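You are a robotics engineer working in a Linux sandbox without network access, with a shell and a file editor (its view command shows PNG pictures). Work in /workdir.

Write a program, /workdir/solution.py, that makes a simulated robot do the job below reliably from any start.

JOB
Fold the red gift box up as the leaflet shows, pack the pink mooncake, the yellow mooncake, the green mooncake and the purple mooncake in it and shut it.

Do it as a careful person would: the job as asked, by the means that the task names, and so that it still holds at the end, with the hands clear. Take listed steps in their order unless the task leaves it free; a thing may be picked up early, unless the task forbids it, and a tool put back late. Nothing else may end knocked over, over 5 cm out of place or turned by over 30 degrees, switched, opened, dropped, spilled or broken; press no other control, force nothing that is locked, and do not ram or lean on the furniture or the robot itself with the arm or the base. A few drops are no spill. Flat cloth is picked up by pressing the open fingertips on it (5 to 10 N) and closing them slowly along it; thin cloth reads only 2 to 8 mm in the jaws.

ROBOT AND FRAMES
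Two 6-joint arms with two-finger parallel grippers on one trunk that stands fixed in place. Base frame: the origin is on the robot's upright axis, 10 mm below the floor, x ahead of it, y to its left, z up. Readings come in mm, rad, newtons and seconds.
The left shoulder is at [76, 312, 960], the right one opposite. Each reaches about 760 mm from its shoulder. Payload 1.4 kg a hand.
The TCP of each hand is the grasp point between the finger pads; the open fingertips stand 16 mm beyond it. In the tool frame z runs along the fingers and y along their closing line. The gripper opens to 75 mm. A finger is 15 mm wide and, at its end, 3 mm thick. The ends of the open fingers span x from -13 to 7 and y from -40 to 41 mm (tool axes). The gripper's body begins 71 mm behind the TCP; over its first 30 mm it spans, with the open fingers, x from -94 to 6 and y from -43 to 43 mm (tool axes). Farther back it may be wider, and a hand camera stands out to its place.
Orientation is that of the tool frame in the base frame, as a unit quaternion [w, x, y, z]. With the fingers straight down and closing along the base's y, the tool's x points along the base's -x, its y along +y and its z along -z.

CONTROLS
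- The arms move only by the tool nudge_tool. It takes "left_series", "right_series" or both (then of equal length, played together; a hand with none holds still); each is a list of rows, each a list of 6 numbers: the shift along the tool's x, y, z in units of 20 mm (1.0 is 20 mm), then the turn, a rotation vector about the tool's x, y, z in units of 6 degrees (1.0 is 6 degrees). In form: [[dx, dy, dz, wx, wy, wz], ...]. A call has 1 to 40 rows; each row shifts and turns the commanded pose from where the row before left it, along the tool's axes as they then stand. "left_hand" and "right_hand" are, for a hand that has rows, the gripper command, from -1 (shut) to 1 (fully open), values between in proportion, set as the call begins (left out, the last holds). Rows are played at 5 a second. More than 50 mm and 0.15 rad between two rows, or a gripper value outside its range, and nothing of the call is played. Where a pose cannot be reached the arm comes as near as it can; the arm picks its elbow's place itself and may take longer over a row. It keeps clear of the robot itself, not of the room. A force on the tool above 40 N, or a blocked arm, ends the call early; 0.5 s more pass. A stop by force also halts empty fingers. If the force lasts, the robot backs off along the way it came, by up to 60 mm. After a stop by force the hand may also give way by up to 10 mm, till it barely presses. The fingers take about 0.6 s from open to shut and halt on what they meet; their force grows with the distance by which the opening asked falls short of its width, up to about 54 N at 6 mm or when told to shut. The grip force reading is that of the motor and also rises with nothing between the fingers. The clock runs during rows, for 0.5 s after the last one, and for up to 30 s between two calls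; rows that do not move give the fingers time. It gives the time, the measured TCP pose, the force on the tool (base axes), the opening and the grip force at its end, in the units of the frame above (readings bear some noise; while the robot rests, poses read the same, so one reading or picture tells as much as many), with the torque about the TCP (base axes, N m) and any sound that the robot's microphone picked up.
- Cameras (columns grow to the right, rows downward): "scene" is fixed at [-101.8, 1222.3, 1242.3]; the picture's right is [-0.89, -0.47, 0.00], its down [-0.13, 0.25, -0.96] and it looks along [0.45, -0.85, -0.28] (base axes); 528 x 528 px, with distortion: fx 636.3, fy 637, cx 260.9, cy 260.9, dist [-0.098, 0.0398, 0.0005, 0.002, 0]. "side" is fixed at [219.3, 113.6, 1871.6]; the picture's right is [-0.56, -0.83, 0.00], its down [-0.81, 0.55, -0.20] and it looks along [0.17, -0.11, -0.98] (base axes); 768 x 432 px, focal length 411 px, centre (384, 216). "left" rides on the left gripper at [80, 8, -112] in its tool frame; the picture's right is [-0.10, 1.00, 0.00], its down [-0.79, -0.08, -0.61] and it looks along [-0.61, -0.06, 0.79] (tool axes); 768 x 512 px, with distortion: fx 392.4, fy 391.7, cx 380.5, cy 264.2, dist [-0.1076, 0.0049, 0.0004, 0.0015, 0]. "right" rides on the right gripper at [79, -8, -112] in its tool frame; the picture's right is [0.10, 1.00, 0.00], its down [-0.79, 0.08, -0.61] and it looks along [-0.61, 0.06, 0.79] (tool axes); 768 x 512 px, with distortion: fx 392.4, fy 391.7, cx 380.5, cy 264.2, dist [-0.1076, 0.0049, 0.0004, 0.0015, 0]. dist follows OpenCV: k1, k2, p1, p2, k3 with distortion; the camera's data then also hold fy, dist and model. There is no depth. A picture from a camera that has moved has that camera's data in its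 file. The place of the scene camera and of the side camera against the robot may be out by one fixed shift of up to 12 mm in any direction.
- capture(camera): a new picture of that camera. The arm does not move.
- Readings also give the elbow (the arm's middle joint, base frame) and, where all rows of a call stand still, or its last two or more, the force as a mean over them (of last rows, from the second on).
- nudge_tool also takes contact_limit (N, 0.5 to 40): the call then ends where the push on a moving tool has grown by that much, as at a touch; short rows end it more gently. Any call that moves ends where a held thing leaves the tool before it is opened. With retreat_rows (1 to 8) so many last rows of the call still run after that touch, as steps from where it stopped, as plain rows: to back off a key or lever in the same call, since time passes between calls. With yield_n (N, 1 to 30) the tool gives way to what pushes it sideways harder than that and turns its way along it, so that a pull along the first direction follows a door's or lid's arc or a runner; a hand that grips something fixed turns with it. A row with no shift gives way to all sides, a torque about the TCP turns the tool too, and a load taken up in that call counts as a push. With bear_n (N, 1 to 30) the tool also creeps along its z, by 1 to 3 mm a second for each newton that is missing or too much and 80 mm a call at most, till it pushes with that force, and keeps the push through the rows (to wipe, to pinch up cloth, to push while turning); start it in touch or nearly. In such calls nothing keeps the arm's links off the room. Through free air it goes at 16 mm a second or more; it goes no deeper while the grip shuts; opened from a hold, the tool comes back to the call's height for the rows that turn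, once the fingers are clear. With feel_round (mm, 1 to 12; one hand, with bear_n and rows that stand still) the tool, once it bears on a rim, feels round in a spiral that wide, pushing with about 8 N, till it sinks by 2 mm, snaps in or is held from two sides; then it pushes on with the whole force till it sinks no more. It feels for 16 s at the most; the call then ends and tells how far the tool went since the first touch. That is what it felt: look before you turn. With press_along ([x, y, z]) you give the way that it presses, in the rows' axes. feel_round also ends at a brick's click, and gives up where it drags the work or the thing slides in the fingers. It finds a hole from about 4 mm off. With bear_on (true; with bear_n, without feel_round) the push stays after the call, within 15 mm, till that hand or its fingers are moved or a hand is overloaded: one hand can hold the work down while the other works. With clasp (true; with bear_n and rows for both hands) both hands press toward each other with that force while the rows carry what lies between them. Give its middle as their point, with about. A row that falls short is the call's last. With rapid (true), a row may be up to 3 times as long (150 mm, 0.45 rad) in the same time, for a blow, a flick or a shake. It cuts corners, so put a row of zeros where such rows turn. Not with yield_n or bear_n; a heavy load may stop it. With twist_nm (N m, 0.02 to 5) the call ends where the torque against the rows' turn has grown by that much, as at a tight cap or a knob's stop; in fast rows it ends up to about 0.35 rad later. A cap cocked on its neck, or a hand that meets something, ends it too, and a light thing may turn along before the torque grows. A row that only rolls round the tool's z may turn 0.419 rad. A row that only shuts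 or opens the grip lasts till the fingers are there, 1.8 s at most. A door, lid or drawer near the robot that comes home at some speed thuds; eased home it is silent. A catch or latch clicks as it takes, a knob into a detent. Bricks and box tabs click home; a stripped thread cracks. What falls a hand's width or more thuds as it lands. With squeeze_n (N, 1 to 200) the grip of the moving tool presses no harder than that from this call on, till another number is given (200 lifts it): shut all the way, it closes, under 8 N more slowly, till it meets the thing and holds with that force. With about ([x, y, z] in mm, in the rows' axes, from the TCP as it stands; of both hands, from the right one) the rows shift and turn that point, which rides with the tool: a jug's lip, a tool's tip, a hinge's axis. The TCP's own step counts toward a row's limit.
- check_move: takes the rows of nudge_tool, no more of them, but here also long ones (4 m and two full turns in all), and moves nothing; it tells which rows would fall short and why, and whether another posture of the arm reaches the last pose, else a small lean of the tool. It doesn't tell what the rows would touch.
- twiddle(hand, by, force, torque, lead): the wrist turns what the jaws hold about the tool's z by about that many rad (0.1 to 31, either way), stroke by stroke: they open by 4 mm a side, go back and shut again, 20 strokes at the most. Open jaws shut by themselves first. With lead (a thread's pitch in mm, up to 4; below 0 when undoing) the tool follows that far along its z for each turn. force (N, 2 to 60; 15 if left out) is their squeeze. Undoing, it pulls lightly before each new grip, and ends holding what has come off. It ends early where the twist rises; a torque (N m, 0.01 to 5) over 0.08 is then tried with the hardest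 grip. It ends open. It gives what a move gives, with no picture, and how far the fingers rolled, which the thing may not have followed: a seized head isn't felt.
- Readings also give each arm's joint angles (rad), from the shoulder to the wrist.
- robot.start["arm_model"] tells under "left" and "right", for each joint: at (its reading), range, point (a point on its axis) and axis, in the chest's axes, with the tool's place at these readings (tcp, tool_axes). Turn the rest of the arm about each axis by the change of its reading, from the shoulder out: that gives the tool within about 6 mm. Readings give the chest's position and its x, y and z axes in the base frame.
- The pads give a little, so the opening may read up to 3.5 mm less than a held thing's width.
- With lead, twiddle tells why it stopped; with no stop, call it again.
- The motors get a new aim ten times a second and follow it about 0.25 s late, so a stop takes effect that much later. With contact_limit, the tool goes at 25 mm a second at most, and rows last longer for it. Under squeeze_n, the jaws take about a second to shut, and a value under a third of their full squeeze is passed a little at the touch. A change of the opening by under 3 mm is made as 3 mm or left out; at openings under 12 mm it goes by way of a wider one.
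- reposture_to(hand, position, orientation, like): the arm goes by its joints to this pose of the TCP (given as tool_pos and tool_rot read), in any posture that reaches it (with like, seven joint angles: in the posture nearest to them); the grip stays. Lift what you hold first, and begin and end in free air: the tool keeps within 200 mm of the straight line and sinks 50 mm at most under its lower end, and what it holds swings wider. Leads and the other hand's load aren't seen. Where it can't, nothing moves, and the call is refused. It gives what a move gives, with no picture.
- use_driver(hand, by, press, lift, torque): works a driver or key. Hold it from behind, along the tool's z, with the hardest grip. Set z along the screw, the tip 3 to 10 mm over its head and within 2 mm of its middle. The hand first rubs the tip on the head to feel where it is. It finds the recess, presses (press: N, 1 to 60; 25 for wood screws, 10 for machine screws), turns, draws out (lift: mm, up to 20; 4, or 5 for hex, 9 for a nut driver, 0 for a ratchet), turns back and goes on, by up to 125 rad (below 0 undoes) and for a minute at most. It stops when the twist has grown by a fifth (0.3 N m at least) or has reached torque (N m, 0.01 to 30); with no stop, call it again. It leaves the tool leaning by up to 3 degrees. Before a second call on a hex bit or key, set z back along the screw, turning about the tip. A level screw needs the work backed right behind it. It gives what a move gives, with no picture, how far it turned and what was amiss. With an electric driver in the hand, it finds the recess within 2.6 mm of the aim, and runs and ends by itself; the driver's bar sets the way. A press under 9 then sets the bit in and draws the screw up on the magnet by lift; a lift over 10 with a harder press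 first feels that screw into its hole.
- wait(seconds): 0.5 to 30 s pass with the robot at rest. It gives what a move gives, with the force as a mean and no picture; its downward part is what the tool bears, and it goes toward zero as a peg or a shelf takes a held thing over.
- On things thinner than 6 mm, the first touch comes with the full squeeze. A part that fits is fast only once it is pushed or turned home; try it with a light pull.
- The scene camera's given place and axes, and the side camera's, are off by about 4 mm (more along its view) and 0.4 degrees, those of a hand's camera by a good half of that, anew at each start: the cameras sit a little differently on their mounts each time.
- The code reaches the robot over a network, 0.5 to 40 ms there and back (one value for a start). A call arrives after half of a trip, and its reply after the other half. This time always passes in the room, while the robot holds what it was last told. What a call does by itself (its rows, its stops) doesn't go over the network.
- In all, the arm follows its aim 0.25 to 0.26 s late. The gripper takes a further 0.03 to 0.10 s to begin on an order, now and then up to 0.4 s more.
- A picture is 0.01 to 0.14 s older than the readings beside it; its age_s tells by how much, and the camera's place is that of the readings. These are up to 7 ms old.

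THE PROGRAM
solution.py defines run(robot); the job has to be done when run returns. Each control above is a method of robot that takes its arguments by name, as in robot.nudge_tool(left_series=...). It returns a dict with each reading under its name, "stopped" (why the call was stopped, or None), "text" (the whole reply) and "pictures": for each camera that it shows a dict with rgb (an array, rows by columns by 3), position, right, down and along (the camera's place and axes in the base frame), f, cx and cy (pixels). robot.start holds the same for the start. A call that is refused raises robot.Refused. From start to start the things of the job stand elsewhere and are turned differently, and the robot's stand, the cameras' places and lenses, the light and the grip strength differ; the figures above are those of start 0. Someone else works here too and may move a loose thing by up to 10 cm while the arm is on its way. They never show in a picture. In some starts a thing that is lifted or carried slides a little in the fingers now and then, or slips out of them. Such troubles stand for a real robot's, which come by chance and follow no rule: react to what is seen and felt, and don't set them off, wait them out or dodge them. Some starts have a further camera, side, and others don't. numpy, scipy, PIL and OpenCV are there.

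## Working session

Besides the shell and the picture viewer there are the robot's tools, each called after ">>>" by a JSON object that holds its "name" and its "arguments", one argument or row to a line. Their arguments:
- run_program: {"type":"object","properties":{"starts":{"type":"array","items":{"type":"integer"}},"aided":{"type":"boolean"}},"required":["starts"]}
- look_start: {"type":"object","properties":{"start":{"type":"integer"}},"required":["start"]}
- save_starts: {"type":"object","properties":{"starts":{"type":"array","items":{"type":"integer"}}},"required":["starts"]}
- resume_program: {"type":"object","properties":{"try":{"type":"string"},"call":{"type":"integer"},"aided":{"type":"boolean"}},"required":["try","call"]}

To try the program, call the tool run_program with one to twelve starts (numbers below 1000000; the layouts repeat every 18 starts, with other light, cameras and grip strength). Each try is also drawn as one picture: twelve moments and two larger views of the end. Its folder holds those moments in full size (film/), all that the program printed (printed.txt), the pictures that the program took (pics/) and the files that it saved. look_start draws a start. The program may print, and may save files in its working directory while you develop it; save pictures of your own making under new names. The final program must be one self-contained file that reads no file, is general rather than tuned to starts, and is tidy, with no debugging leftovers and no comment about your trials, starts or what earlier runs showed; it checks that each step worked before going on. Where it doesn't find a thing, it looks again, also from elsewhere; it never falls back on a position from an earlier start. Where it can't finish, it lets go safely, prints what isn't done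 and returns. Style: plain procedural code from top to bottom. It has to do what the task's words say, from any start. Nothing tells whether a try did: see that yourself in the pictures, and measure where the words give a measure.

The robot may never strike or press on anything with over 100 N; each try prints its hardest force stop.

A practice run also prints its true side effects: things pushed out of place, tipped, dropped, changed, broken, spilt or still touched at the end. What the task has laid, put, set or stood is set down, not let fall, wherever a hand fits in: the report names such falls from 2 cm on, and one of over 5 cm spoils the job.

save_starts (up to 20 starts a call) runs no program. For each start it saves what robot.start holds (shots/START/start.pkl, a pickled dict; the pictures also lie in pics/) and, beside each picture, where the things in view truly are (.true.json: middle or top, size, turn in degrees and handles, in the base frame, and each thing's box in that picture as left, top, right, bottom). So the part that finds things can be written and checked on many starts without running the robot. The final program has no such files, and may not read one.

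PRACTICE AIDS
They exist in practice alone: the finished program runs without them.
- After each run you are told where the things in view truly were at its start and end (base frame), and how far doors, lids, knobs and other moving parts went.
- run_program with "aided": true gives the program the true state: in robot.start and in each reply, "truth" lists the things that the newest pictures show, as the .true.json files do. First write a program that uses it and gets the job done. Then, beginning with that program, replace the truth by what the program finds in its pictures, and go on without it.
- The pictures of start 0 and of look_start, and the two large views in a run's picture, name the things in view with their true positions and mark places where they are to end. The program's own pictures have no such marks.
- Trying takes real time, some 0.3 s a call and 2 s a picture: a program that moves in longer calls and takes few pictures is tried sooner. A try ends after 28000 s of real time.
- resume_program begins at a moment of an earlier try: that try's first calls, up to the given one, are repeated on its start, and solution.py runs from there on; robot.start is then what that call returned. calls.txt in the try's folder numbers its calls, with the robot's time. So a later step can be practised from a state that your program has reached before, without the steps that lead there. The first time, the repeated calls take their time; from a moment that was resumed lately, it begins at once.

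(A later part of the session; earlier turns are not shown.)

```bash
cd /workdir && ls && wc -l src/* && cat mk.py o && cat src/a_core.py
```

```text
ba.py
cl.py
dry.py
exp
fitflat.py
fits013.pkl
fl.py
kfit.py
kin.py
ld.py
lib0.py
lib1.py
m.py
mk.py
o
pics
runs
shots
sim.py
solution.py
src
start0
sur.py
t.py
t2.py
tips.py
tl.py
truth18.pkl
util.py
v
worlds.pkl
  341 src/a_core.py
  202 src/b_see.py
  123 src/b_table.py
  343 src/c_steps.py
   24 src/d_pack.py
   74 src/e_lid.py
  101 src/z_dev.py
 1208 total
import sys,pickle,glob,zlib
# mk.py exp [run call]
def source(exp): return ''.join(open(f).read() for f in sorted(glob.glob('/workdir/src/*.py')))+open(f'/workdir/exp/{exp}.py').read()
if __name__=='__main__':
    s=source(sys.argv[1]);S=[]
    for r,c in zip(sys.argv[2::2],sys.argv[3::2]):
        L=pickle.load(open(glob.glob(f'runs/{r}*')[0]+'/log.pkl','rb'))
        e=[e for e in L if e['n']==int(c)][-1];p=[e for e in L if e['n']<=int(c) and 'left_tool_pos' in e][-1]
        S.append((list(p['left_tool_pos'])+list(p['right_tool_pos']),zlib.compress(e['saved'])))
    if S: s+='\nSAVED=%r\n'%S
    open('solution.py','w').write(s)
#!/bin/bash
# o [run] [grep -v pattern]
r=${1:--}; [ "$r" = - ] && r=$(ls runs | tail -1 | cut -c1-3)
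for d in runs/$r*; do echo "== $d"; grep -Ev "${2:-calibra|park}" $d/out.txt | cut -c1-200; done
"""Fold the red gift box as its leaflet shows, pack the four mooncakes and shut it.

Lengths are in mm. The box frame has its origin on the table under the middle of the box's
floor, with u to the box's right and v toward its lid.
"""
import cv2
import numpy as np
from scipy.ndimage import map_coordinates
from scipy.optimize import least_squares
from scipy.spatial.transform import Rotation

HANDS = ("left", "right")
SIDE = {"left": -1, "right": 1}
OTHER = {"left": "right", "right": "left"}


class Unfinished(Exception):
    """A step that cannot be completed."""


# ---------------------------------------------------------------- rotations

DOWN = np.diag([-1.0, 1.0, -1.0])


def rot(vector):
    return cv2.Rodrigues(np.asarray(vector, float))[0]


def unrot(matrix):
    return Rotation.from_matrix(matrix).as_rotvec()


def turn(axis, degrees):
    return rot(np.eye(3)["xyz".index(axis)] * np.radians(degrees))


def cos(degrees):
    return np.cos(np.radians(degrees))


def sin(degrees):
    return np.sin(np.radians(degrees))


def wrap(degrees, period=360):
    return (degrees + period / 2) % period - period / 2


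# ---------------------------------------------------------------- the blank

CARD = 2.5


def cut_blank():
    """Each panel's parent, a point on its crease, the way it extends from there, and its outline."""
    def both(half):
        return half + [(-u, v) for u, v in half[::-1]]

    panels = {
        "floor": (None, None, None, both([(88.5, -64), (88.5, 64)])),
        "front wall": ("floor", (0, -64), (0, -1), both([(4, -113), (12.5, -122.7), (86, -122.7), (86, -64)])),
        "back wall": ("floor", (0, 64), (0, 1), both([(86, 64), (86, 122.7)])),
        "lid": ("back wall", (0, 122.7), (0, 1), both([(78, 122.7), (78, 246.3)])),
        "tuck flap": ("lid", (0, 246.3), (0, 1), both([(73, 246.3), (73, 280), (70, 290), (62, 297.5), (52, 300.3)])),
    }
    ear = [(85.2, 68.2), (141.5, 68.2), (145.7, 72.5), (145.7, 104.6), (120.7, 118.4), (85.2, 120.7)]
    wing = [(77.5, 125), (87, 127.3), (97, 134), (107, 144.6), (117, 159.7), (126.6, 178.4), (126.6, 224.3),
            (77.5, 241.5)]
    for side, s in SIDE.items():
        for name, parent, outline in (
                ("outer wall", "floor", [(88.5, -66.3), (146.5, -66.3), (146.5, 66.3), (88.5, 66.3)]),
                ("wall top", side + " outer wall", [(146.5, -61.8), (153, -61.8), (153, 61.8), (146.5, 61.8)]),
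                ("inner wall", side + " wall top", [(153, -61.6), (210.3, -58.7), (210.3, 58.7), (153, 61.6)]),
                ("front ear", "front wall", [(u, -v) for u, v in ear]),
                ("back ear", "back wall", ear),
                ("lid wing", "lid", wing)):
            panels[f"{side} {name}"] = (parent, (s * outline[0][0], 0), (s, 0), [(s * u, v) for u, v in outline])
    return panels


PANELS = cut_blank()
CREASES = list(PANELS)[1:]

# ---------------------------------------------------------------- what the pictures tell
# One vector holds the box's place (x, y, table height, heading in degrees), its creases' angles
# (degrees), each arm's errors (joint zeros, then its mount's shift and tilt, then its camera's
# tilt, in mrad and mm), each fixed camera's errors, the leeway granted to the newest pictures, and
# how far the box's floor is rocked up about its back edge.

BOX = np.arange(4)
FOLD = {name: 4 + i for i, name in enumerate(CREASES)}
ERRORS = {"left": np.arange(20, 35), "right": np.arange(35, 50), "scene": np.arange(50, 56), "side": np.arange(56, 62)}
LEEWAY = np.arange(62, 68)
ROCK = 68
ARM_DOUBT = [30, 30, 30, 60, 50, 60, 8, 5, 5, 10, 15, 5, 4, 4, 4]
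CAMERA_DOUBT = [8, 8, 8, 7, 7, 7]
ARM_USUAL = [0, 0, 0, 0, 0, 0, 7, 0, 0, 0, -18, 0, 0, 0, 0]
belief = np.r_[np.zeros(20), ARM_USUAL * 2, np.zeros(19)]
covariance = np.diag(np.r_[30, 30, 20, 5, [0.01] * 16, ARM_DOUBT * 2, CAMERA_DOUBT * 2, [1] * 6, 0.01] ** 2.0)


def doubt(indices, amount):
    """Allow for these figures having changed by about this much."""
    covariance[indices, indices] += np.square(amount)


def angle(crease):
    return belief[FOLD[crease]]


def panel_frames(state):
    """For each panel, the rotation and shift that take its flat outline into the base frame."""
    heading, rock = turn("z", state[3]), turn("x", -state[ROCK])
    frames = {"floor": (heading @ rock, state[:3] + heading @ ([0, 64, CARD / 2] - 64 * rock[:, 1]))}
    for name in CREASES:
        parent, crease, way, _ = PANELS[name]
        rotation, shift = frames[parent]
        fold = rot(np.array([way[1], -way[0], 0]) * np.radians(state[FOLD[name]]))
        crease = np.array([*crease, 0])
        frames[name] = (rotation @ fold, shift + rotation @ (crease - fold @ crease))
    return frames


# ---------------------------------------------------------------- the arms
# A pose is the place of the point between the fingers' ends, and the tool's axes.

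TIP = 16
SINKING = 80  # mm a second at most
JOINT_LOW = np.array([-2.583, -1.535, 0.035, -1.535, 0.035, -2.059])
JOINT_HIGH = np.array([3.019, 2.059, 3.054, 1.535, 3.106, 2.059])
STIFFNESS = np.array([80, 80, 80, 10, 10, 10]) * 1000.0  # N mm per rad
FRICTION = np.array([6, 19, 14, 15, 15, 17]) / 1000      # rad that a joint trails its aim
SAG = np.array([0, -2, -2, 0, 0, 0]) / 1000              # rad
PLAY = np.array([4, 3, 0, 3.5, 4.5, 4]) / 1000           # rad that a link trails its motor
FLEX = np.array([0, 1.8, 0.5, 21, 16, 0]) / 1000         # rad per N m of the arm's own weight
arms = {hand: {} for hand in HANDS}
notes = {"clicks": 0}


def forward(hand, joints):
    """The nominal pose at these joint angles, and the torque of the arm's weight on each joint."""
    s = -SIDE[hand]
    points = np.array([[60, 0, 919], [80, 0, 960], [80, 0, 1224], [325, 0, 1284], [364.5, 0, 1210], [325, 0, 1175],
                       [281, 0, 1027.7]]) + [0, 300 * s, 0]
    axes = np.array([[0, 0, -s], [0, 1, 0], [0, 1, 0], [0, 1, 0], [s, 0, 0], [0, 0, s]], float)
    tool = DOWN
    for i, change in enumerate(joints - np.array([0, 0, 1, 1, 1, 0]) * np.pi / 2):
        step = rot(axes[i] * change)
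        points[i + 1:] = points[i] + (points[i + 1:] - points[i]) @ step.T
        axes[i + 1:] = axes[i + 1:] @ step.T
        tool = step @ tool
    centres = np.array([points[0], points[1:3].mean(0), points[2:4].mean(0), points[3], points[4],
                        points[6] + tool @ [-30, 0, -120]])
    borne = np.triu(np.ones((6, 6))) * [0, 11.8, 9.8, 4.4, 3.9, 7.8]
    moment = (borne @ centres - borne.sum(1)[:, None] * points[:6]) / 1000
    return points[6], tool, moment[:, 0] * axes[:, 1] - moment[:, 1] * axes[:, 0]


def inverse(hand, place, tool):
    """The nominal joint angles for a pose, and how far they are from a limit (below 0: out of reach)."""
    s = -SIDE[hand]
    wrist = place + tool @ [-44, 0, -182.3] - [60, 300 * s, 960]
    bearing = np.arctan2(wrist[1], wrist[0])
    local = rot([0, 0, -bearing]) @ tool @ DOWN
    pitch = np.arctan2(local[0, 2], local[2, 2])
    roll = -np.arcsin(np.clip(local[1, 2], -1, 1))
    spin = np.arctan2(local[1, 0], local[1, 1])
    out, up = np.hypot(wrist[0], wrist[1]) - 20 + 74 * np.sin(pitch), wrist[2] + 74 * np.cos(pitch)
    span, upper, fore = np.hypot(out, up), 264, np.hypot(245, 60)
    bend = np.arccos(np.clip((span ** 2 - upper ** 2 - fore ** 2) / (2 * upper * fore), -1, 1))
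    shoulder = np.arctan2(out, up) - np.arctan2(fore * np.sin(bend), upper + fore * np.cos(bend))
    elbow = bend + np.arctan2(60, 245)
    joints = np.array([-s * bearing, shoulder, elbow, np.pi + pitch - shoulder - elbow, np.pi / 2 + s * roll, s * spin])
    return joints, min((joints - JOINT_LOW).min(), (JOINT_HIGH - joints).min(), (512 - span) / 100)


def true_pose(hand, joints, drift, state):
    """Where the hand really is when its joints read so, having last moved the way of drift."""
    error = state[ERRORS[hand]]
    place, tool, _ = forward(hand, joints + error[:6] / 1000 + FLEX * forward(hand, joints)[2] - PLAY * drift)
    mount, tilt = np.array([60, -300 * SIDE[hand], 920]), rot(error[9:12] / 1000)
    return mount + error[6:9] + tilt @ (place - mount), tilt @ tool


def joints_for(hand, place, tool, *_):
    """The joint readings that really bring the hand to a pose, and how far they are from a limit."""
    error = belief[ERRORS[hand]]
    mount, tilt = np.array([60, -300 * SIDE[hand], 920]), rot(error[9:12] / 1000)
    joints, margin = inverse(hand, mount + tilt.T @ (place - mount - error[6:9]), tilt.T @ tool)
    stretched = margin < min((joints - JOINT_LOW).min(), (JOINT_HIGH - joints).min())
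    joints = joints - error[:6] / 1000
    joints -= FLEX * forward(hand, joints)[2]
    return joints, min((joints - JOINT_LOW).min(), (JOINT_HIGH - joints).min(), margin if stretched else np.inf)


def take_readings(reply):
    notes["clicks"] += sum(line.count("click") for line in reply.get("text", "").splitlines() if line.startswith("heard"))
    for hand, arm in arms.items():
        tool = Rotation.from_quat(np.roll(reply[hand + "_tool_rot"], -1)).as_matrix()
        arm["read"] = (np.array(reply[hand + "_tool_pos"]) + TIP * tool[:, 2], tool)
        arm["joints"] = inverse(hand, *arm["read"])[0]
        arm["force"] = np.array(reply[hand + "_contact_force"])
        arm["torque"] = np.array(reply[hand + "_wrist_torque"])
        arm["gap"] = reply[hand + "_finger_gap"]


def where(hand):
    return true_pose(hand, arms[hand]["joints"], arms[hand]["drift"], belief)


def aim_of(hand):
    return true_pose(hand, arms[hand]["aim"], 0, belief)


def start_afresh(robot):
    """Tell both hands to be where they have got to, so that their commands are known again after a stop."""
    for hand, arm in arms.items():
        place, tool = arm["read"]
        arm.update(told=arm["read"], aim=arm["joints"], drift=np.zeros(6), push=np.zeros(3))
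        try:
            robot.reposture_to(hand=hand, position=(place - TIP * tool[:, 2]).tolist(), like=np.insert(arm["joints"], 2, 0).tolist(),
                               orientation=np.roll(Rotation.from_matrix(tool).as_quat(), 1).tolist())
        except robot.Refused as refusal:
            say('REFUSED', refusal)


def command_for(hand, place, tool, push, lead):
    """The pose to tell a soft arm so that it gets to this one and pushes with this force.

    lead is 1 to make up for the joints' friction, 0 to let it hold them where they are.
    """
    arm = arms[hand]
    joints = np.clip(joints_for(hand, place, tool)[0], JOINT_LOW, JOINT_HIGH)
    arm["drift"] = np.clip(arm["drift"] + 8 * lead * (joints - arm["aim"]) / FRICTION, -1, 1)
    arm["aim"], arm["push"] = joints, push
    told = joints + SAG + (lead * FRICTION + PLAY) * arm["drift"]
    if push.any():
        here = forward(hand, joints)[0]
        told += [(forward(hand, joints + step)[0] - here) @ push for step in np.eye(6) * 1e-4] / STIFFNESS * 1e4
    return forward(hand, np.clip(told, JOINT_LOW + 0.01, JOINT_HIGH - 0.01))[:2]


def blend(first, second, share):
    return first[0] + (second[0] - first[0]) * share, first[1] @ rot(unrot(first[1].T @ second[1]) * share)


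def steps_between(first, second, length, swing):
    return int(max(np.linalg.norm(second[0] - first[0]) / length,
                   np.linalg.norm(unrot(first[1].T @ second[1])) / swing)) + 1


def move(robot, ways, speed=150, rest=0.0, gap=None, lead=1, **options):
    """Move hands, in step, through their lists of a place, the tool's axes and the push (N) to give there."""
    poses = {hand: [(*aim_of(hand), arms[hand]["push"])] for hand in ways}
    for goals in zip(*ways.values()):
        legs = {hand: (poses[hand][-1], goal) for hand, goal in zip(ways, goals)}
        count = max(max(steps_between(old, new, speed / 5, 0.12), int(np.linalg.norm(new[2] - old[2]) / 10) + 1,
                        int((old[0][2] - new[0][2]) / (SINKING / 5)) + 1) for old, new in legs.values())
        for hand, (old, new) in legs.items():
            poses[hand] += [(*blend(old, new, share), old[2] + (new[2] - old[2]) * share)
                            for share in np.linspace(0, 1, count + 1)[1:]]
    for hand in ways:
        if min(joints_for(hand, *pose)[1] for pose in poses[hand][1:]) < -0.25:
            raise Unfinished(f"the {hand} hand cannot reach far enough")
    rows = {hand: [] for hand in ways}
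    for goals in list(zip(*poses.values()))[1:]:
        legs = {hand: (arms[hand]["told"], command_for(hand, *goal, lead)) for hand, goal in zip(ways, goals)}
        parts = max(steps_between(*leg, 46, 0.145) for leg in legs.values())
        for hand, leg in legs.items():
            for part in range(parts):
                (old, old_tool), (new, new_tool) = arms[hand]["told"], blend(*leg, (part + 1) / parts)
                shift = old_tool.T @ (new - TIP * new_tool[:, 2] - old + TIP * old_tool[:, 2])
                rows[hand].append(np.r_[shift / 20, np.degrees(unrot(old_tool.T @ new_tool)) / 6].tolist())
                arms[hand]["told"] = (new, new_tool)
    for hand in ways:
        rows[hand] += [[0.0] * 6] * round(rest * 5)
        if gap is not None:
            options[hand + "_hand"] = gap / 37.5 - 1
    for first in range(0, len(rows[hand]), 40):
        reply = robot.nudge_tool(**{hand + "_series": rows[hand][first:first + 40] for hand in ways}, **options)
        take_readings(reply)
        if reply["stopped"] or "out of reach" in reply["text"]:
            start_afresh(robot)
            if "left the tool" in (reply["stopped"] or ""):
                break
            raise Unfinished(reply["stopped"] or "a hand could not get to where it was sent")
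    return reply


def grip(robot, hand, gap, squeeze=200, seconds=0.8):
    """Open or shut a hand that stands still; give the reply."""
    reply = robot.nudge_tool(**{hand + "_series": [[0.0] * 6] * round(seconds * 5), hand + "_hand": gap / 37.5 - 1},
                             squeeze_n=squeeze)
    take_readings(reply)
    if reply["stopped"]:
        start_afresh(robot)
    return reply


def sole(tool):
    """How far the lowest corner of the shut fingers' end lies below its middle."""
    return np.array([0, 0, 5.5 * abs(tool[2, 0]) + 3 * abs(tool[2, 1])])


def box_pose(hand, place, attitude=(0, 0, 0), push=(0, 0, 0), jaw=0, box=belief):
    """A goal in the box frame, mirrored for the left hand so that u counts toward the hand's own side.

    The attitude is in degrees: from pointing down with the jaws closing along u, the hand spins (its
    camera outward), leans (its fingers inward) and rakes (its fingers toward the lid). The point
    placed lies jaw mm along the closing line, toward the outer finger.
    """
    (spin, lean, rake), s, heading = attitude, SIDE[hand], turn("z", box[3])
    tool = heading @ turn("z", 90) @ turn("x", s * lean) @ turn("y", -rake) @ turn("z", s * spin) @ DOWN
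    mirrored = heading * [s, 1, 1]
    return box[:3] + mirrored @ place + s * jaw * tool[:, 1] + sole(tool), tool, mirrored @ push


def in_box(hand):
    """Where the fingers' end is, in the same mirrored box frame."""
    place, tool = where(hand)
    return turn("z", -belief[3]) @ (place - sole(tool) - belief[:3]) * [SIDE[hand], 1, 1]


def go(robot, hands, *goals, **options):
    """Move one hand, or both alike, through goals given as for box_pose."""
    hands = [hands] if hands in HANDS else hands
    move(robot, {hand: [box_pose(hand, *goal) for goal in goals] for hand in hands}, **options)


def shifted(hand, pose, shift=(0, 0, 0), push=(0, 0, 0)):
    """A goal that lies this far from a pose, in the mirrored box frame."""
    mirrored = turn("z", belief[3]) * [SIDE[hand], 1, 1]
    return pose[0] + mirrored @ shift, pose[1], mirrored @ push


def hinged(pose, v, z, degrees, push=(0, 0, 0)):
    """A goal that is a pose swung, top toward the box's front, about a line along u."""
    heading = turn("z", belief[3])
    centre, swing = belief[:3] + heading @ [0, v, z], heading @ turn("x", degrees) @ heading.T
    return centre + swing @ (pose[0] - centre), swing @ pose[1], heading @ push
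```

```bash
cd /workdir && cat src/b_see.py src/b_table.py
```

```text
# ---------------------------------------------------------------- seeing

def corners(xs, ys, zs):
    return np.array([(x, y, z) for x in xs for y in ys for z in zs], float)


FINGER_SECTIONS = [corners((x, 6), (0, y), (z,)) for x, y, z in ((-5, 3, 0), (-32, 8, -28), (-45, 12, -38), (-95, 24, -66))]
HAND_BODY = [corners((-95, 6), (-62, 62), (-66, -105)), corners((-80, -8), (-36, 36), (-100, -270)),
             corners((68, 104), (-18, 18), (-124, -158)), corners((-10, 80), (-8, 8), (-135, -160))]


def hand_solids(hand):
    """Convex pieces that cover a hand and its forearm as they now stand."""
    place, tool = where(hand)
    fingers = [(np.vstack(pair) + [0, arms[hand]["gap"] / 2, 0]) * [1, s, 1]
               for s in (-1, 1) for pair in zip(FINGER_SECTIONS, FINGER_SECTIONS[1:])]
    solids = [place + piece @ tool.T for piece in fingers + HAND_BODY]
    swing, shoulder = np.degrees(arms[hand]["joints"][:2])
    mount = np.array([60, -300 * SIDE[hand], 960])
    elbow = mount + turn("z", SIDE[hand] * swing) @ [20 + 264 * sin(shoulder), 0, 264 * cos(shoulder)]
    cube = corners(*[(-45, 45)] * 3)
    return solids + [np.vstack([elbow + cube, end + cube]) for end in (mount, place + tool @ [-44, 0, -182] + [0, 0, 70])]


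def camera_pose(shot, state):
    """The camera's real place and axes for a picture."""
    error, leeway = state[ERRORS[shot["camera"]]], state[LEEWAY]
    axes = np.array([shot["right"], shot["down"], shot["along"]]).T
    if shot["camera"] not in HANDS:
        return shot["position"] + error[:3] + leeway[:3], rot(error[3:] / 1000) @ axes
    read_place, read_tool = shot["read"]
    place, tool = true_pose(shot["camera"], shot["joints"], shot["drift"], state)
    tool = tool @ rot(leeway[3:] * 0.004)
    return (place + leeway[:3] * shot["leeway"] + tool @ (read_tool.T @ (shot["position"] - read_place) + arms[shot["camera"]]["mount"]),
            tool @ rot(error[12:] / 1000) @ read_tool.T @ axes)


def project(shot, pose, points):
    """Pixels of base-frame points; those far outside the view stay outside it."""
    local = (points - pose[0]) @ pose[1]
    depth = np.maximum(local[..., 2], 5)
    x, y = local[..., 0] / depth, local[..., 1] / depth
    if shot.get("dist") is not None:
        k1, k2, p1, p2, k3 = shot["dist"]
        near = np.sqrt(np.minimum(1, 2.2 / (x * x + y * y + 1e-9)))
        a, b = x * near, y * near
        r = a * a + b * b
        gain = 1 + k1 * r + k2 * r ** 2 + k3 * r ** 3
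        x, y = x * gain + 2 * p1 * a * b + p2 * (r + 2 * a * a), y * gain + p1 * (r + 2 * b * b) + 2 * p2 * a * b
    return np.stack([shot["f"] * x + shot["cx"], shot.get("fy", shot["f"]) * y + shot["cy"]], -1)


def pick(image, pixels, outside=0):
    return map_coordinates(image, [pixels[..., 1], pixels[..., 0]], output=float, order=1, cval=outside)


def redness(rgb):
    smooth = cv2.GaussianBlur(rgb.astype(np.float32), (0, 0), 0.7)
    return (smooth[..., 0] - smooth[..., 1:].max(-1)) / (smooth[..., 0] + 25)


def develop(camera, picture):
    """Add to a picture where it is red, how far each pixel is from a red edge, and what the arms hide."""
    shot = dict(picture, camera=camera, position=np.array(picture["position"], float))
    if camera in HANDS:
        arm = arms[camera]
        shot.update(read=arm["read"], joints=arm["joints"], drift=arm["drift"], leeway=4 if arm["push"].any() else 1)
    pose = camera_pose(shot, belief)
    hidden = np.zeros(shot["rgb"].shape[:2], np.uint8)
    for hand in HANDS:
        for solid in hand_solids(hand)[:7 if hand == camera else None]:
            if ((solid - pose[0]) @ pose[1][:, 2]).max() > 20:
                cv2.fillConvexPoly(hidden, cv2.convexHull(np.int32(project(shot, pose, solid))), 1)
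    shot["hidden"] = cv2.dilate(hidden, np.ones((21, 21) if camera in HANDS else (9, 9), np.uint8))
    shot["red"] = red = np.uint8(redness(shot["rgb"]) > 0.3)
    outside, inside = (cv2.distanceTransform(mask, cv2.DIST_L2, 5) for mask in (1 - red, red))
    shot["edge"] = cv2.GaussianBlur(np.clip(outside - inside + red - 0.5, -200, 200).astype(np.float32), (0, 0), 1)
    shot["vote"] = cv2.resize((2.0 * red - 1) * (1 - shot["hidden"]), None, fx=0.25, fy=0.25, interpolation=cv2.INTER_AREA)
    shot["vote"] *= (4 * np.linalg.norm(pose[0] - belief[:3]) / shot["f"]) ** 2
    return shot


def photograph(robot, camera):
    return develop(camera, robot.capture(camera=camera)["pictures"][camera])


def rim_points(outline):
    """Points along a panel's edges, on both its faces."""
    outline = np.array(outline, float)
    points = np.vstack([np.linspace(a, b, int(np.linalg.norm(b - a) / 6) + 2)[1:-1]
                        for a, b in zip(outline, np.roll(outline, 1, 0))])
    return np.array([(u, v, z) for u, v in points for z in (-0.6, CARD / 2)])


FACES = {name: np.array([(u, v, z) for z in (-0.6, CARD / 2) for u, v in panel[3]]) for name, panel in PANELS.items()}
RIMS = {name: rim_points(panel[3]) for name, panel in PANELS.items()}


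def silhouette(shot, state, scale=1.0):
    """The pixels that the card would cover."""
    pose, frames = camera_pose(shot, state), panel_frames(state)
    mask = np.zeros([round(size * scale) for size in shot["red"].shape], np.uint8)
    points = np.vstack([FACES[name] @ rotation.T + shift for name, (rotation, shift) in frames.items()])
    pixels = np.int32(((project(shot, pose, points) + 0.5) * scale - 0.5) * 8)
    for name, faces in zip(frames, np.split(pixels, np.cumsum([len(FACES[name]) for name in frames]))):
        for face in np.split(faces, 2) if name == "front wall" else [cv2.convexHull(faces)]:
            cv2.fillPoly(mask, [face], 1, shift=3)
    return mask


def overlap(shots, state):
    """How much more red than other colour the card would cover, in square mm."""
    return sum((silhouette(shot, state, 0.25) * shot["vote"]).sum() for shot in shots)


def climb(shots, state, strides):
    """Change figures, by ever smaller shares of their strides, while that makes the card cover more red."""
    best = overlap(shots, state)
    for share in (2, 1, 0.5, 0.25):
        before = -np.inf
        while best > before:
            before = best
            for index, stride in strides.items():
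                for step in (share * stride, -share * stride):
                    trial = state + step * np.eye(len(state))[index]
                    score = overlap(shots, trial)
                    if score > best + 40:
                        best, state = score, trial
    return state


def rim_pixels(shot, state):
    frames = panel_frames(state)
    points = np.vstack([RIMS[name] @ rotation.T + shift for name, (rotation, shift) in frames.items()])
    return project(shot, camera_pose(shot, state), points)


def outline_in_view(shot, state):
    """Which rim points lie on the silhouette's edge, clear of slits and of the arms."""
    mask = cv2.morphologyEx(silhouette(shot, state), cv2.MORPH_CLOSE, np.ones((7, 7), np.uint8))
    pixels = rim_pixels(shot, state)
    return (pick(cv2.blur(mask.astype(np.float32), (3, 3)), pixels, 1) < 0.85) & (pick(shot["hidden"], pixels, 1) == 0)


def agreement(shot, state):
    """The share of the expected outline that lies on a red edge, and how many points were in view."""
    misses = pick(shot["edge"], rim_pixels(shot, state)[outline_in_view(shot, state)])
    return (np.abs(misses) < 2.5).sum() / max(len(misses), 1), len(misses)


def fit(shots, free, guess=None, reaches=(24, 16, 10, 6, 4, 3, 2, 2)):
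    """Adjust the free figures till the card's outline lies on the red edges; give them and their covariance."""
    free = np.r_[free, LEEWAY].astype(int)
    state = (belief if guess is None else guess).copy()
    prior = np.linalg.inv(covariance[np.ix_(free, free)])
    for reach in reaches:
        normal, pull = prior.copy(), prior @ (belief - state)[free]
        for shot in shots:
            seen = outline_in_view(shot, state)
            pixels = rim_pixels(shot, state)[seen]
            misses = pick(shot["edge"], pixels)
            slope = np.stack([(pick(shot["edge"], pixels + d, np.nan) - pick(shot["edge"], pixels - d, np.nan)) / 2
                              for d in np.eye(2)], -1)
            slope = np.nan_to_num(slope)
            weight = 0.15 / (1 + (misses / reach) ** 2) ** 2
            weight *= pick(shot["hidden"], pixels - slope * misses[:, None], 1) == 0
            rates = np.zeros((len(pixels), len(free)))
            for column, index in enumerate(free):
                if not 20 <= index < 62 or index in ERRORS[shot["camera"]]:
                    moved = rim_pixels(shot, state + 0.01 * np.eye(len(state))[index])[seen]
                    rates[:, column] = ((moved - pixels) * slope).sum(1) * 100
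            normal += rates.T @ (rates * weight[:, None])
            pull -= rates.T @ (misses * weight)
        state[free] += np.linalg.solve(normal, pull)
    return state, np.linalg.inv(normal)[:-6, :-6]


def accept(free, state, spread):
    belief[free] = state[free]
    covariance[free, :] = covariance[:, free] = 0
    covariance[np.ix_(free, free)] = spread


def find_fingertips(picture):
    """How far a hand's camera sits from its stated place, from where it shows the open fingers' ends."""
    place, tool = picture["read"]
    pose = (np.array(picture["position"]), np.array([picture["right"], picture["down"], picture["along"]]).T)
    ends = np.array([place + tool @ [8.5, s * 38.5, -2.5] for s in (-1, 1)])
    found = []
    for s, pixel in zip((-1, 1), project(picture, pose, ends)):
        zoom = np.array([[3, 0, 3 * (40 - pixel[0])], [0, 3, 3 * (28 - pixel[1])]])
        patch = np.log(cv2.warpAffine(picture["rgb"].max(-1).astype(np.float32), zoom, (240, 222)) + 25)
        finger = np.zeros((90, 120), np.float32)
        shape = np.array([(-1.5, 0), (2, 0), (16, 22), (22, 40), (-5, 40), (-6, 22), (-5, 9)]) * [s, 1] + [20, 6]
        cv2.fillPoly(finger, [np.int32(shape * 3)], 1)
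        finger = cv2.GaussianBlur(finger, (0, 0), 7.5) - cv2.GaussianBlur(finger, (0, 0), 2.1)
        best = cv2.minMaxLoc(cv2.matchTemplate(patch, finger - finger.mean(), cv2.TM_CCORR))[3]
        found.append(pixel + np.array(best) / 3 - [20, 22])
    result = least_squares(lambda shift: (project(picture, pose, ends - tool @ shift) - found).ravel(), np.zeros(3))
    return result.x if np.abs(result.fun).max() < 1.5 else None




# ---------------------------------------------------------------- the table and what stands on it

CELL = 5
GRID = np.stack(np.meshgrid(np.arange(0, 1000, CELL), np.arange(-900, 900, CELL), indexing="ij"), -1).astype(float)
LEAFLET_WIDTH = 420
CAKE = corners((-24, 24), (-24, 24), (0, 24))
CAKE_HUES = {"pink": (346, 22, 0.15), "yellow": (47, 18, 0.3), "green": (115, 35, 0.16), "purple": (272, 32, 0.17)}
cakes = {}


def cells(points):
    """Places on the table as pixels of a map of it."""
    return (points[..., 1::-1] - GRID[0, 0, ::-1]) / CELL


def lifted(points, height=0.0):
    return np.concatenate([points, np.full(points.shape[:-1] + (1,), belief[2] + height)], -1)


def footprint(state):
    """A map of how high the card stands over each place."""
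    heights = np.zeros(GRID.shape[:2], np.float32)
    faces = [FACES[name] @ rotation.T + shift for name, (rotation, shift) in panel_frames(state).items()]
    for face in sorted(faces, key=lambda face: face[:, 2].max()):
        cv2.fillConvexPoly(heights, cv2.convexHull(np.int32(cells(face).round())), face[:, 2].max() - state[2])
    return heights


def colour_steps(shots):
    """A map of the changes of colour along x and y on which the pictures agree at the table's height."""
    total, views = 0, 0
    for shot in shots:
        pixels = project(shot, camera_pose(shot, belief), lifted(GRID))
        seen = cv2.erode(np.float32(pick(shot["hidden"], pixels, 1) == 0), np.ones((7, 7)))[..., None]
        plan = np.log(cv2.remap(cv2.GaussianBlur(np.float32(shot["rgb"]), (0, 0), 1), np.float32(pixels), None, 1) + 10)
        steps = np.dstack(np.gradient(cv2.GaussianBlur(plan - 0.7 * plan.mean(-1)[..., None], (0, 0), 1), axis=(0, 1)))
        total, views = total + seen * steps / np.maximum(np.linalg.norm(steps, axis=-1)[..., None], 0.02), views + seen
    return total / (views + 1) * (cv2.dilate(footprint(belief), np.ones((9, 9))) == 0)[..., None]


def find_table(shots):
    """Note the table's near and side edges, and the foot of the leaflet."""
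    steps, middle = colour_steps(shots), (belief[:3] + turn("z", belief[3]) @ [0, 60, 0])[:2]
    local = GRID - [500, 0]
    depth, across = local[:, 0, 0], local[0, :, 1]

    def turned(yaw):
        points = middle + local @ turn("z", -yaw)[:2, :2]
        x, y = (cv2.remap(part, np.float32(cells(points)), None, 1) for part in np.split(steps, 2, -1))
        return points, cos(yaw) * x + sin(yaw) * y, cos(yaw) * y - sin(yaw) * x

    tables, leaflets = [], []
    for yaw in range(-55, 56):
        _, ahead, aside = turned(yaw)
        front = np.linalg.norm(ahead[:, abs(across) < 550].sum(1), axis=-1) * (depth < -40) * (depth > -400)
        sides = np.linalg.norm(aside[abs(depth - 100) < 300].sum(0), axis=-1)
        lines = front, sides * (across < -250), sides * (across > 250)
        tables.append((sum(map(max, lines)), yaw, [depth[front.argmax()], across[lines[1].argmax()], -across[lines[2].argmax()]]))
    _, table_yaw, offsets = max(tables)
    inward = np.array([[1, 0], [0, 1], [0, -1]]) @ turn("z", -table_yaw)[:2, :2]
    notes["edges"] = inward, inward @ middle + offsets
    for yaw in range(table_yaw - 24, table_yaw + 25, 2):
        points, ahead, _ = turned(yaw)
        line = np.linalg.norm(cv2.blur(ahead, (LEAFLET_WIDTH // CELL, 1)), axis=-1) * (on_table(points) > 200) * (depth > 120)[:, None]
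        leaflets.append((line.max(), yaw, points.reshape(-1, 2)[line.argmax()]))
    _, yaw, foot = max(leaflets)
    behind, along = np.moveaxis((GRID - foot) @ turn("z", yaw)[:2, :2], -1, 0)
    notes["leaflet"] = np.float32((behind > -15) * (abs(along) < LEAFLET_WIDTH / 2 + 10) * np.clip(2 * behind + 30, 20, 320))


def on_table(points):
    """How far places lie inside the table's edges."""
    inward, offsets = notes["edges"]
    return (points[..., :2] @ inward.T - offsets).min(-1)


def cake_corners(cake, height=0.0):
    return CAKE @ turn("z", -cake[2]) + [cake[0], cake[1], belief[2] + height]


def colour_patches(shot, colour):
    """The outlines of a picture's patches of a mooncake's colour, with the table taken as grey."""
    pixels = project(shot, camera_pose(shot, belief), lifted(GRID[(on_table(GRID) > 0) & (notes["leaflet"] == 0)][::7]))
    pixels = np.int32(pixels[pick(shot["hidden"] | shot["red"], pixels, 1) == 0])
    grey = np.median(shot["rgb"][pixels[:, 1], pixels[:, 0]], axis=0) if len(pixels) > 20 else np.array([160, 155, 140])
    hue, strength, value = cv2.split(cv2.cvtColor(cv2.GaussianBlur(np.float32(shot["rgb"] / grey), (0, 0), 0.8), cv2.COLOR_RGB2HSV))
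    wanted, spread, least = CAKE_HUES[colour]
    strength *= value / (value + 0.15)
    card = cv2.dilate(np.uint8((abs(wrap(hue - 3)) < 10) & (strength > 0.42)), np.ones((5, 5)))
    mask = np.uint8((abs(wrap(hue - wanted)) < spread) & (strength > least) & (card == 0))
    outlines = cv2.findContours(cv2.morphologyEx(mask, cv2.MORPH_OPEN, np.ones((3, 3))), cv2.RETR_EXTERNAL, cv2.CHAIN_APPROX_SIMPLE)[0]
    return [cv2.convexHull(outline)[:, 0] for outline in outlines if cv2.contourArea(outline) > 60]


def sightings(shot, colour):
    """Each place and turn at which a mooncake on the table would look like a patch in the picture, and its blur in mm."""
    pose, found = camera_pose(shot, belief), []
    places = GRID[(on_table(GRID) > 0) & (notes["leaflet"] < 40) & (np.hypot(*GRID.T).T < 900)]
    pixels = project(shot, pose, lifted(places, 12))
    ways = np.array([cos(np.arange(0, 360, 15)), sin(np.arange(0, 360, 15))])
    for outline in colour_patches(shot, colour):
        extent = (outline @ ways).max(0)
        place = places[np.linalg.norm(pixels - (outline.min(0) + outline.max(0)) / 2, axis=1).argmin()]

        def misses(cake):
            apart = (project(shot, pose, cake_corners(cake)) @ ways).max(0) - extent
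            return apart - np.clip(apart.mean(), -1.5, 1.5)

        size = extent.mean()
        if np.abs(misses([*place, 0])).max() < 0.6 * size:
            best = min((least_squares(misses, [*place, yaw], max_nfev=15) for yaw in (10, 40, 70)), key=lambda fit: fit.cost)
            if best.fun.std() < 0.4 + 0.035 * size and abs(best.fun.mean()) < 0.05 * size:
                found.append((best.x, 28 / size * (1 + best.fun.std())))
    return found


def spot_cake(shots, colour):
    """The place and turn of a mooncake on which most pictures agree, from the sharpest of them."""
    seen = [sighting for shot in shots for sighting in sightings(shot, colour)]
    groups = [[other for other in seen if np.linalg.norm((other[0] - cake)[:2]) < 35] for cake, _ in seen]
    return min(max(groups, key=lambda group: sum(1 / blur for _, blur in group)), key=lambda s: s[1])[0] if seen else None
```

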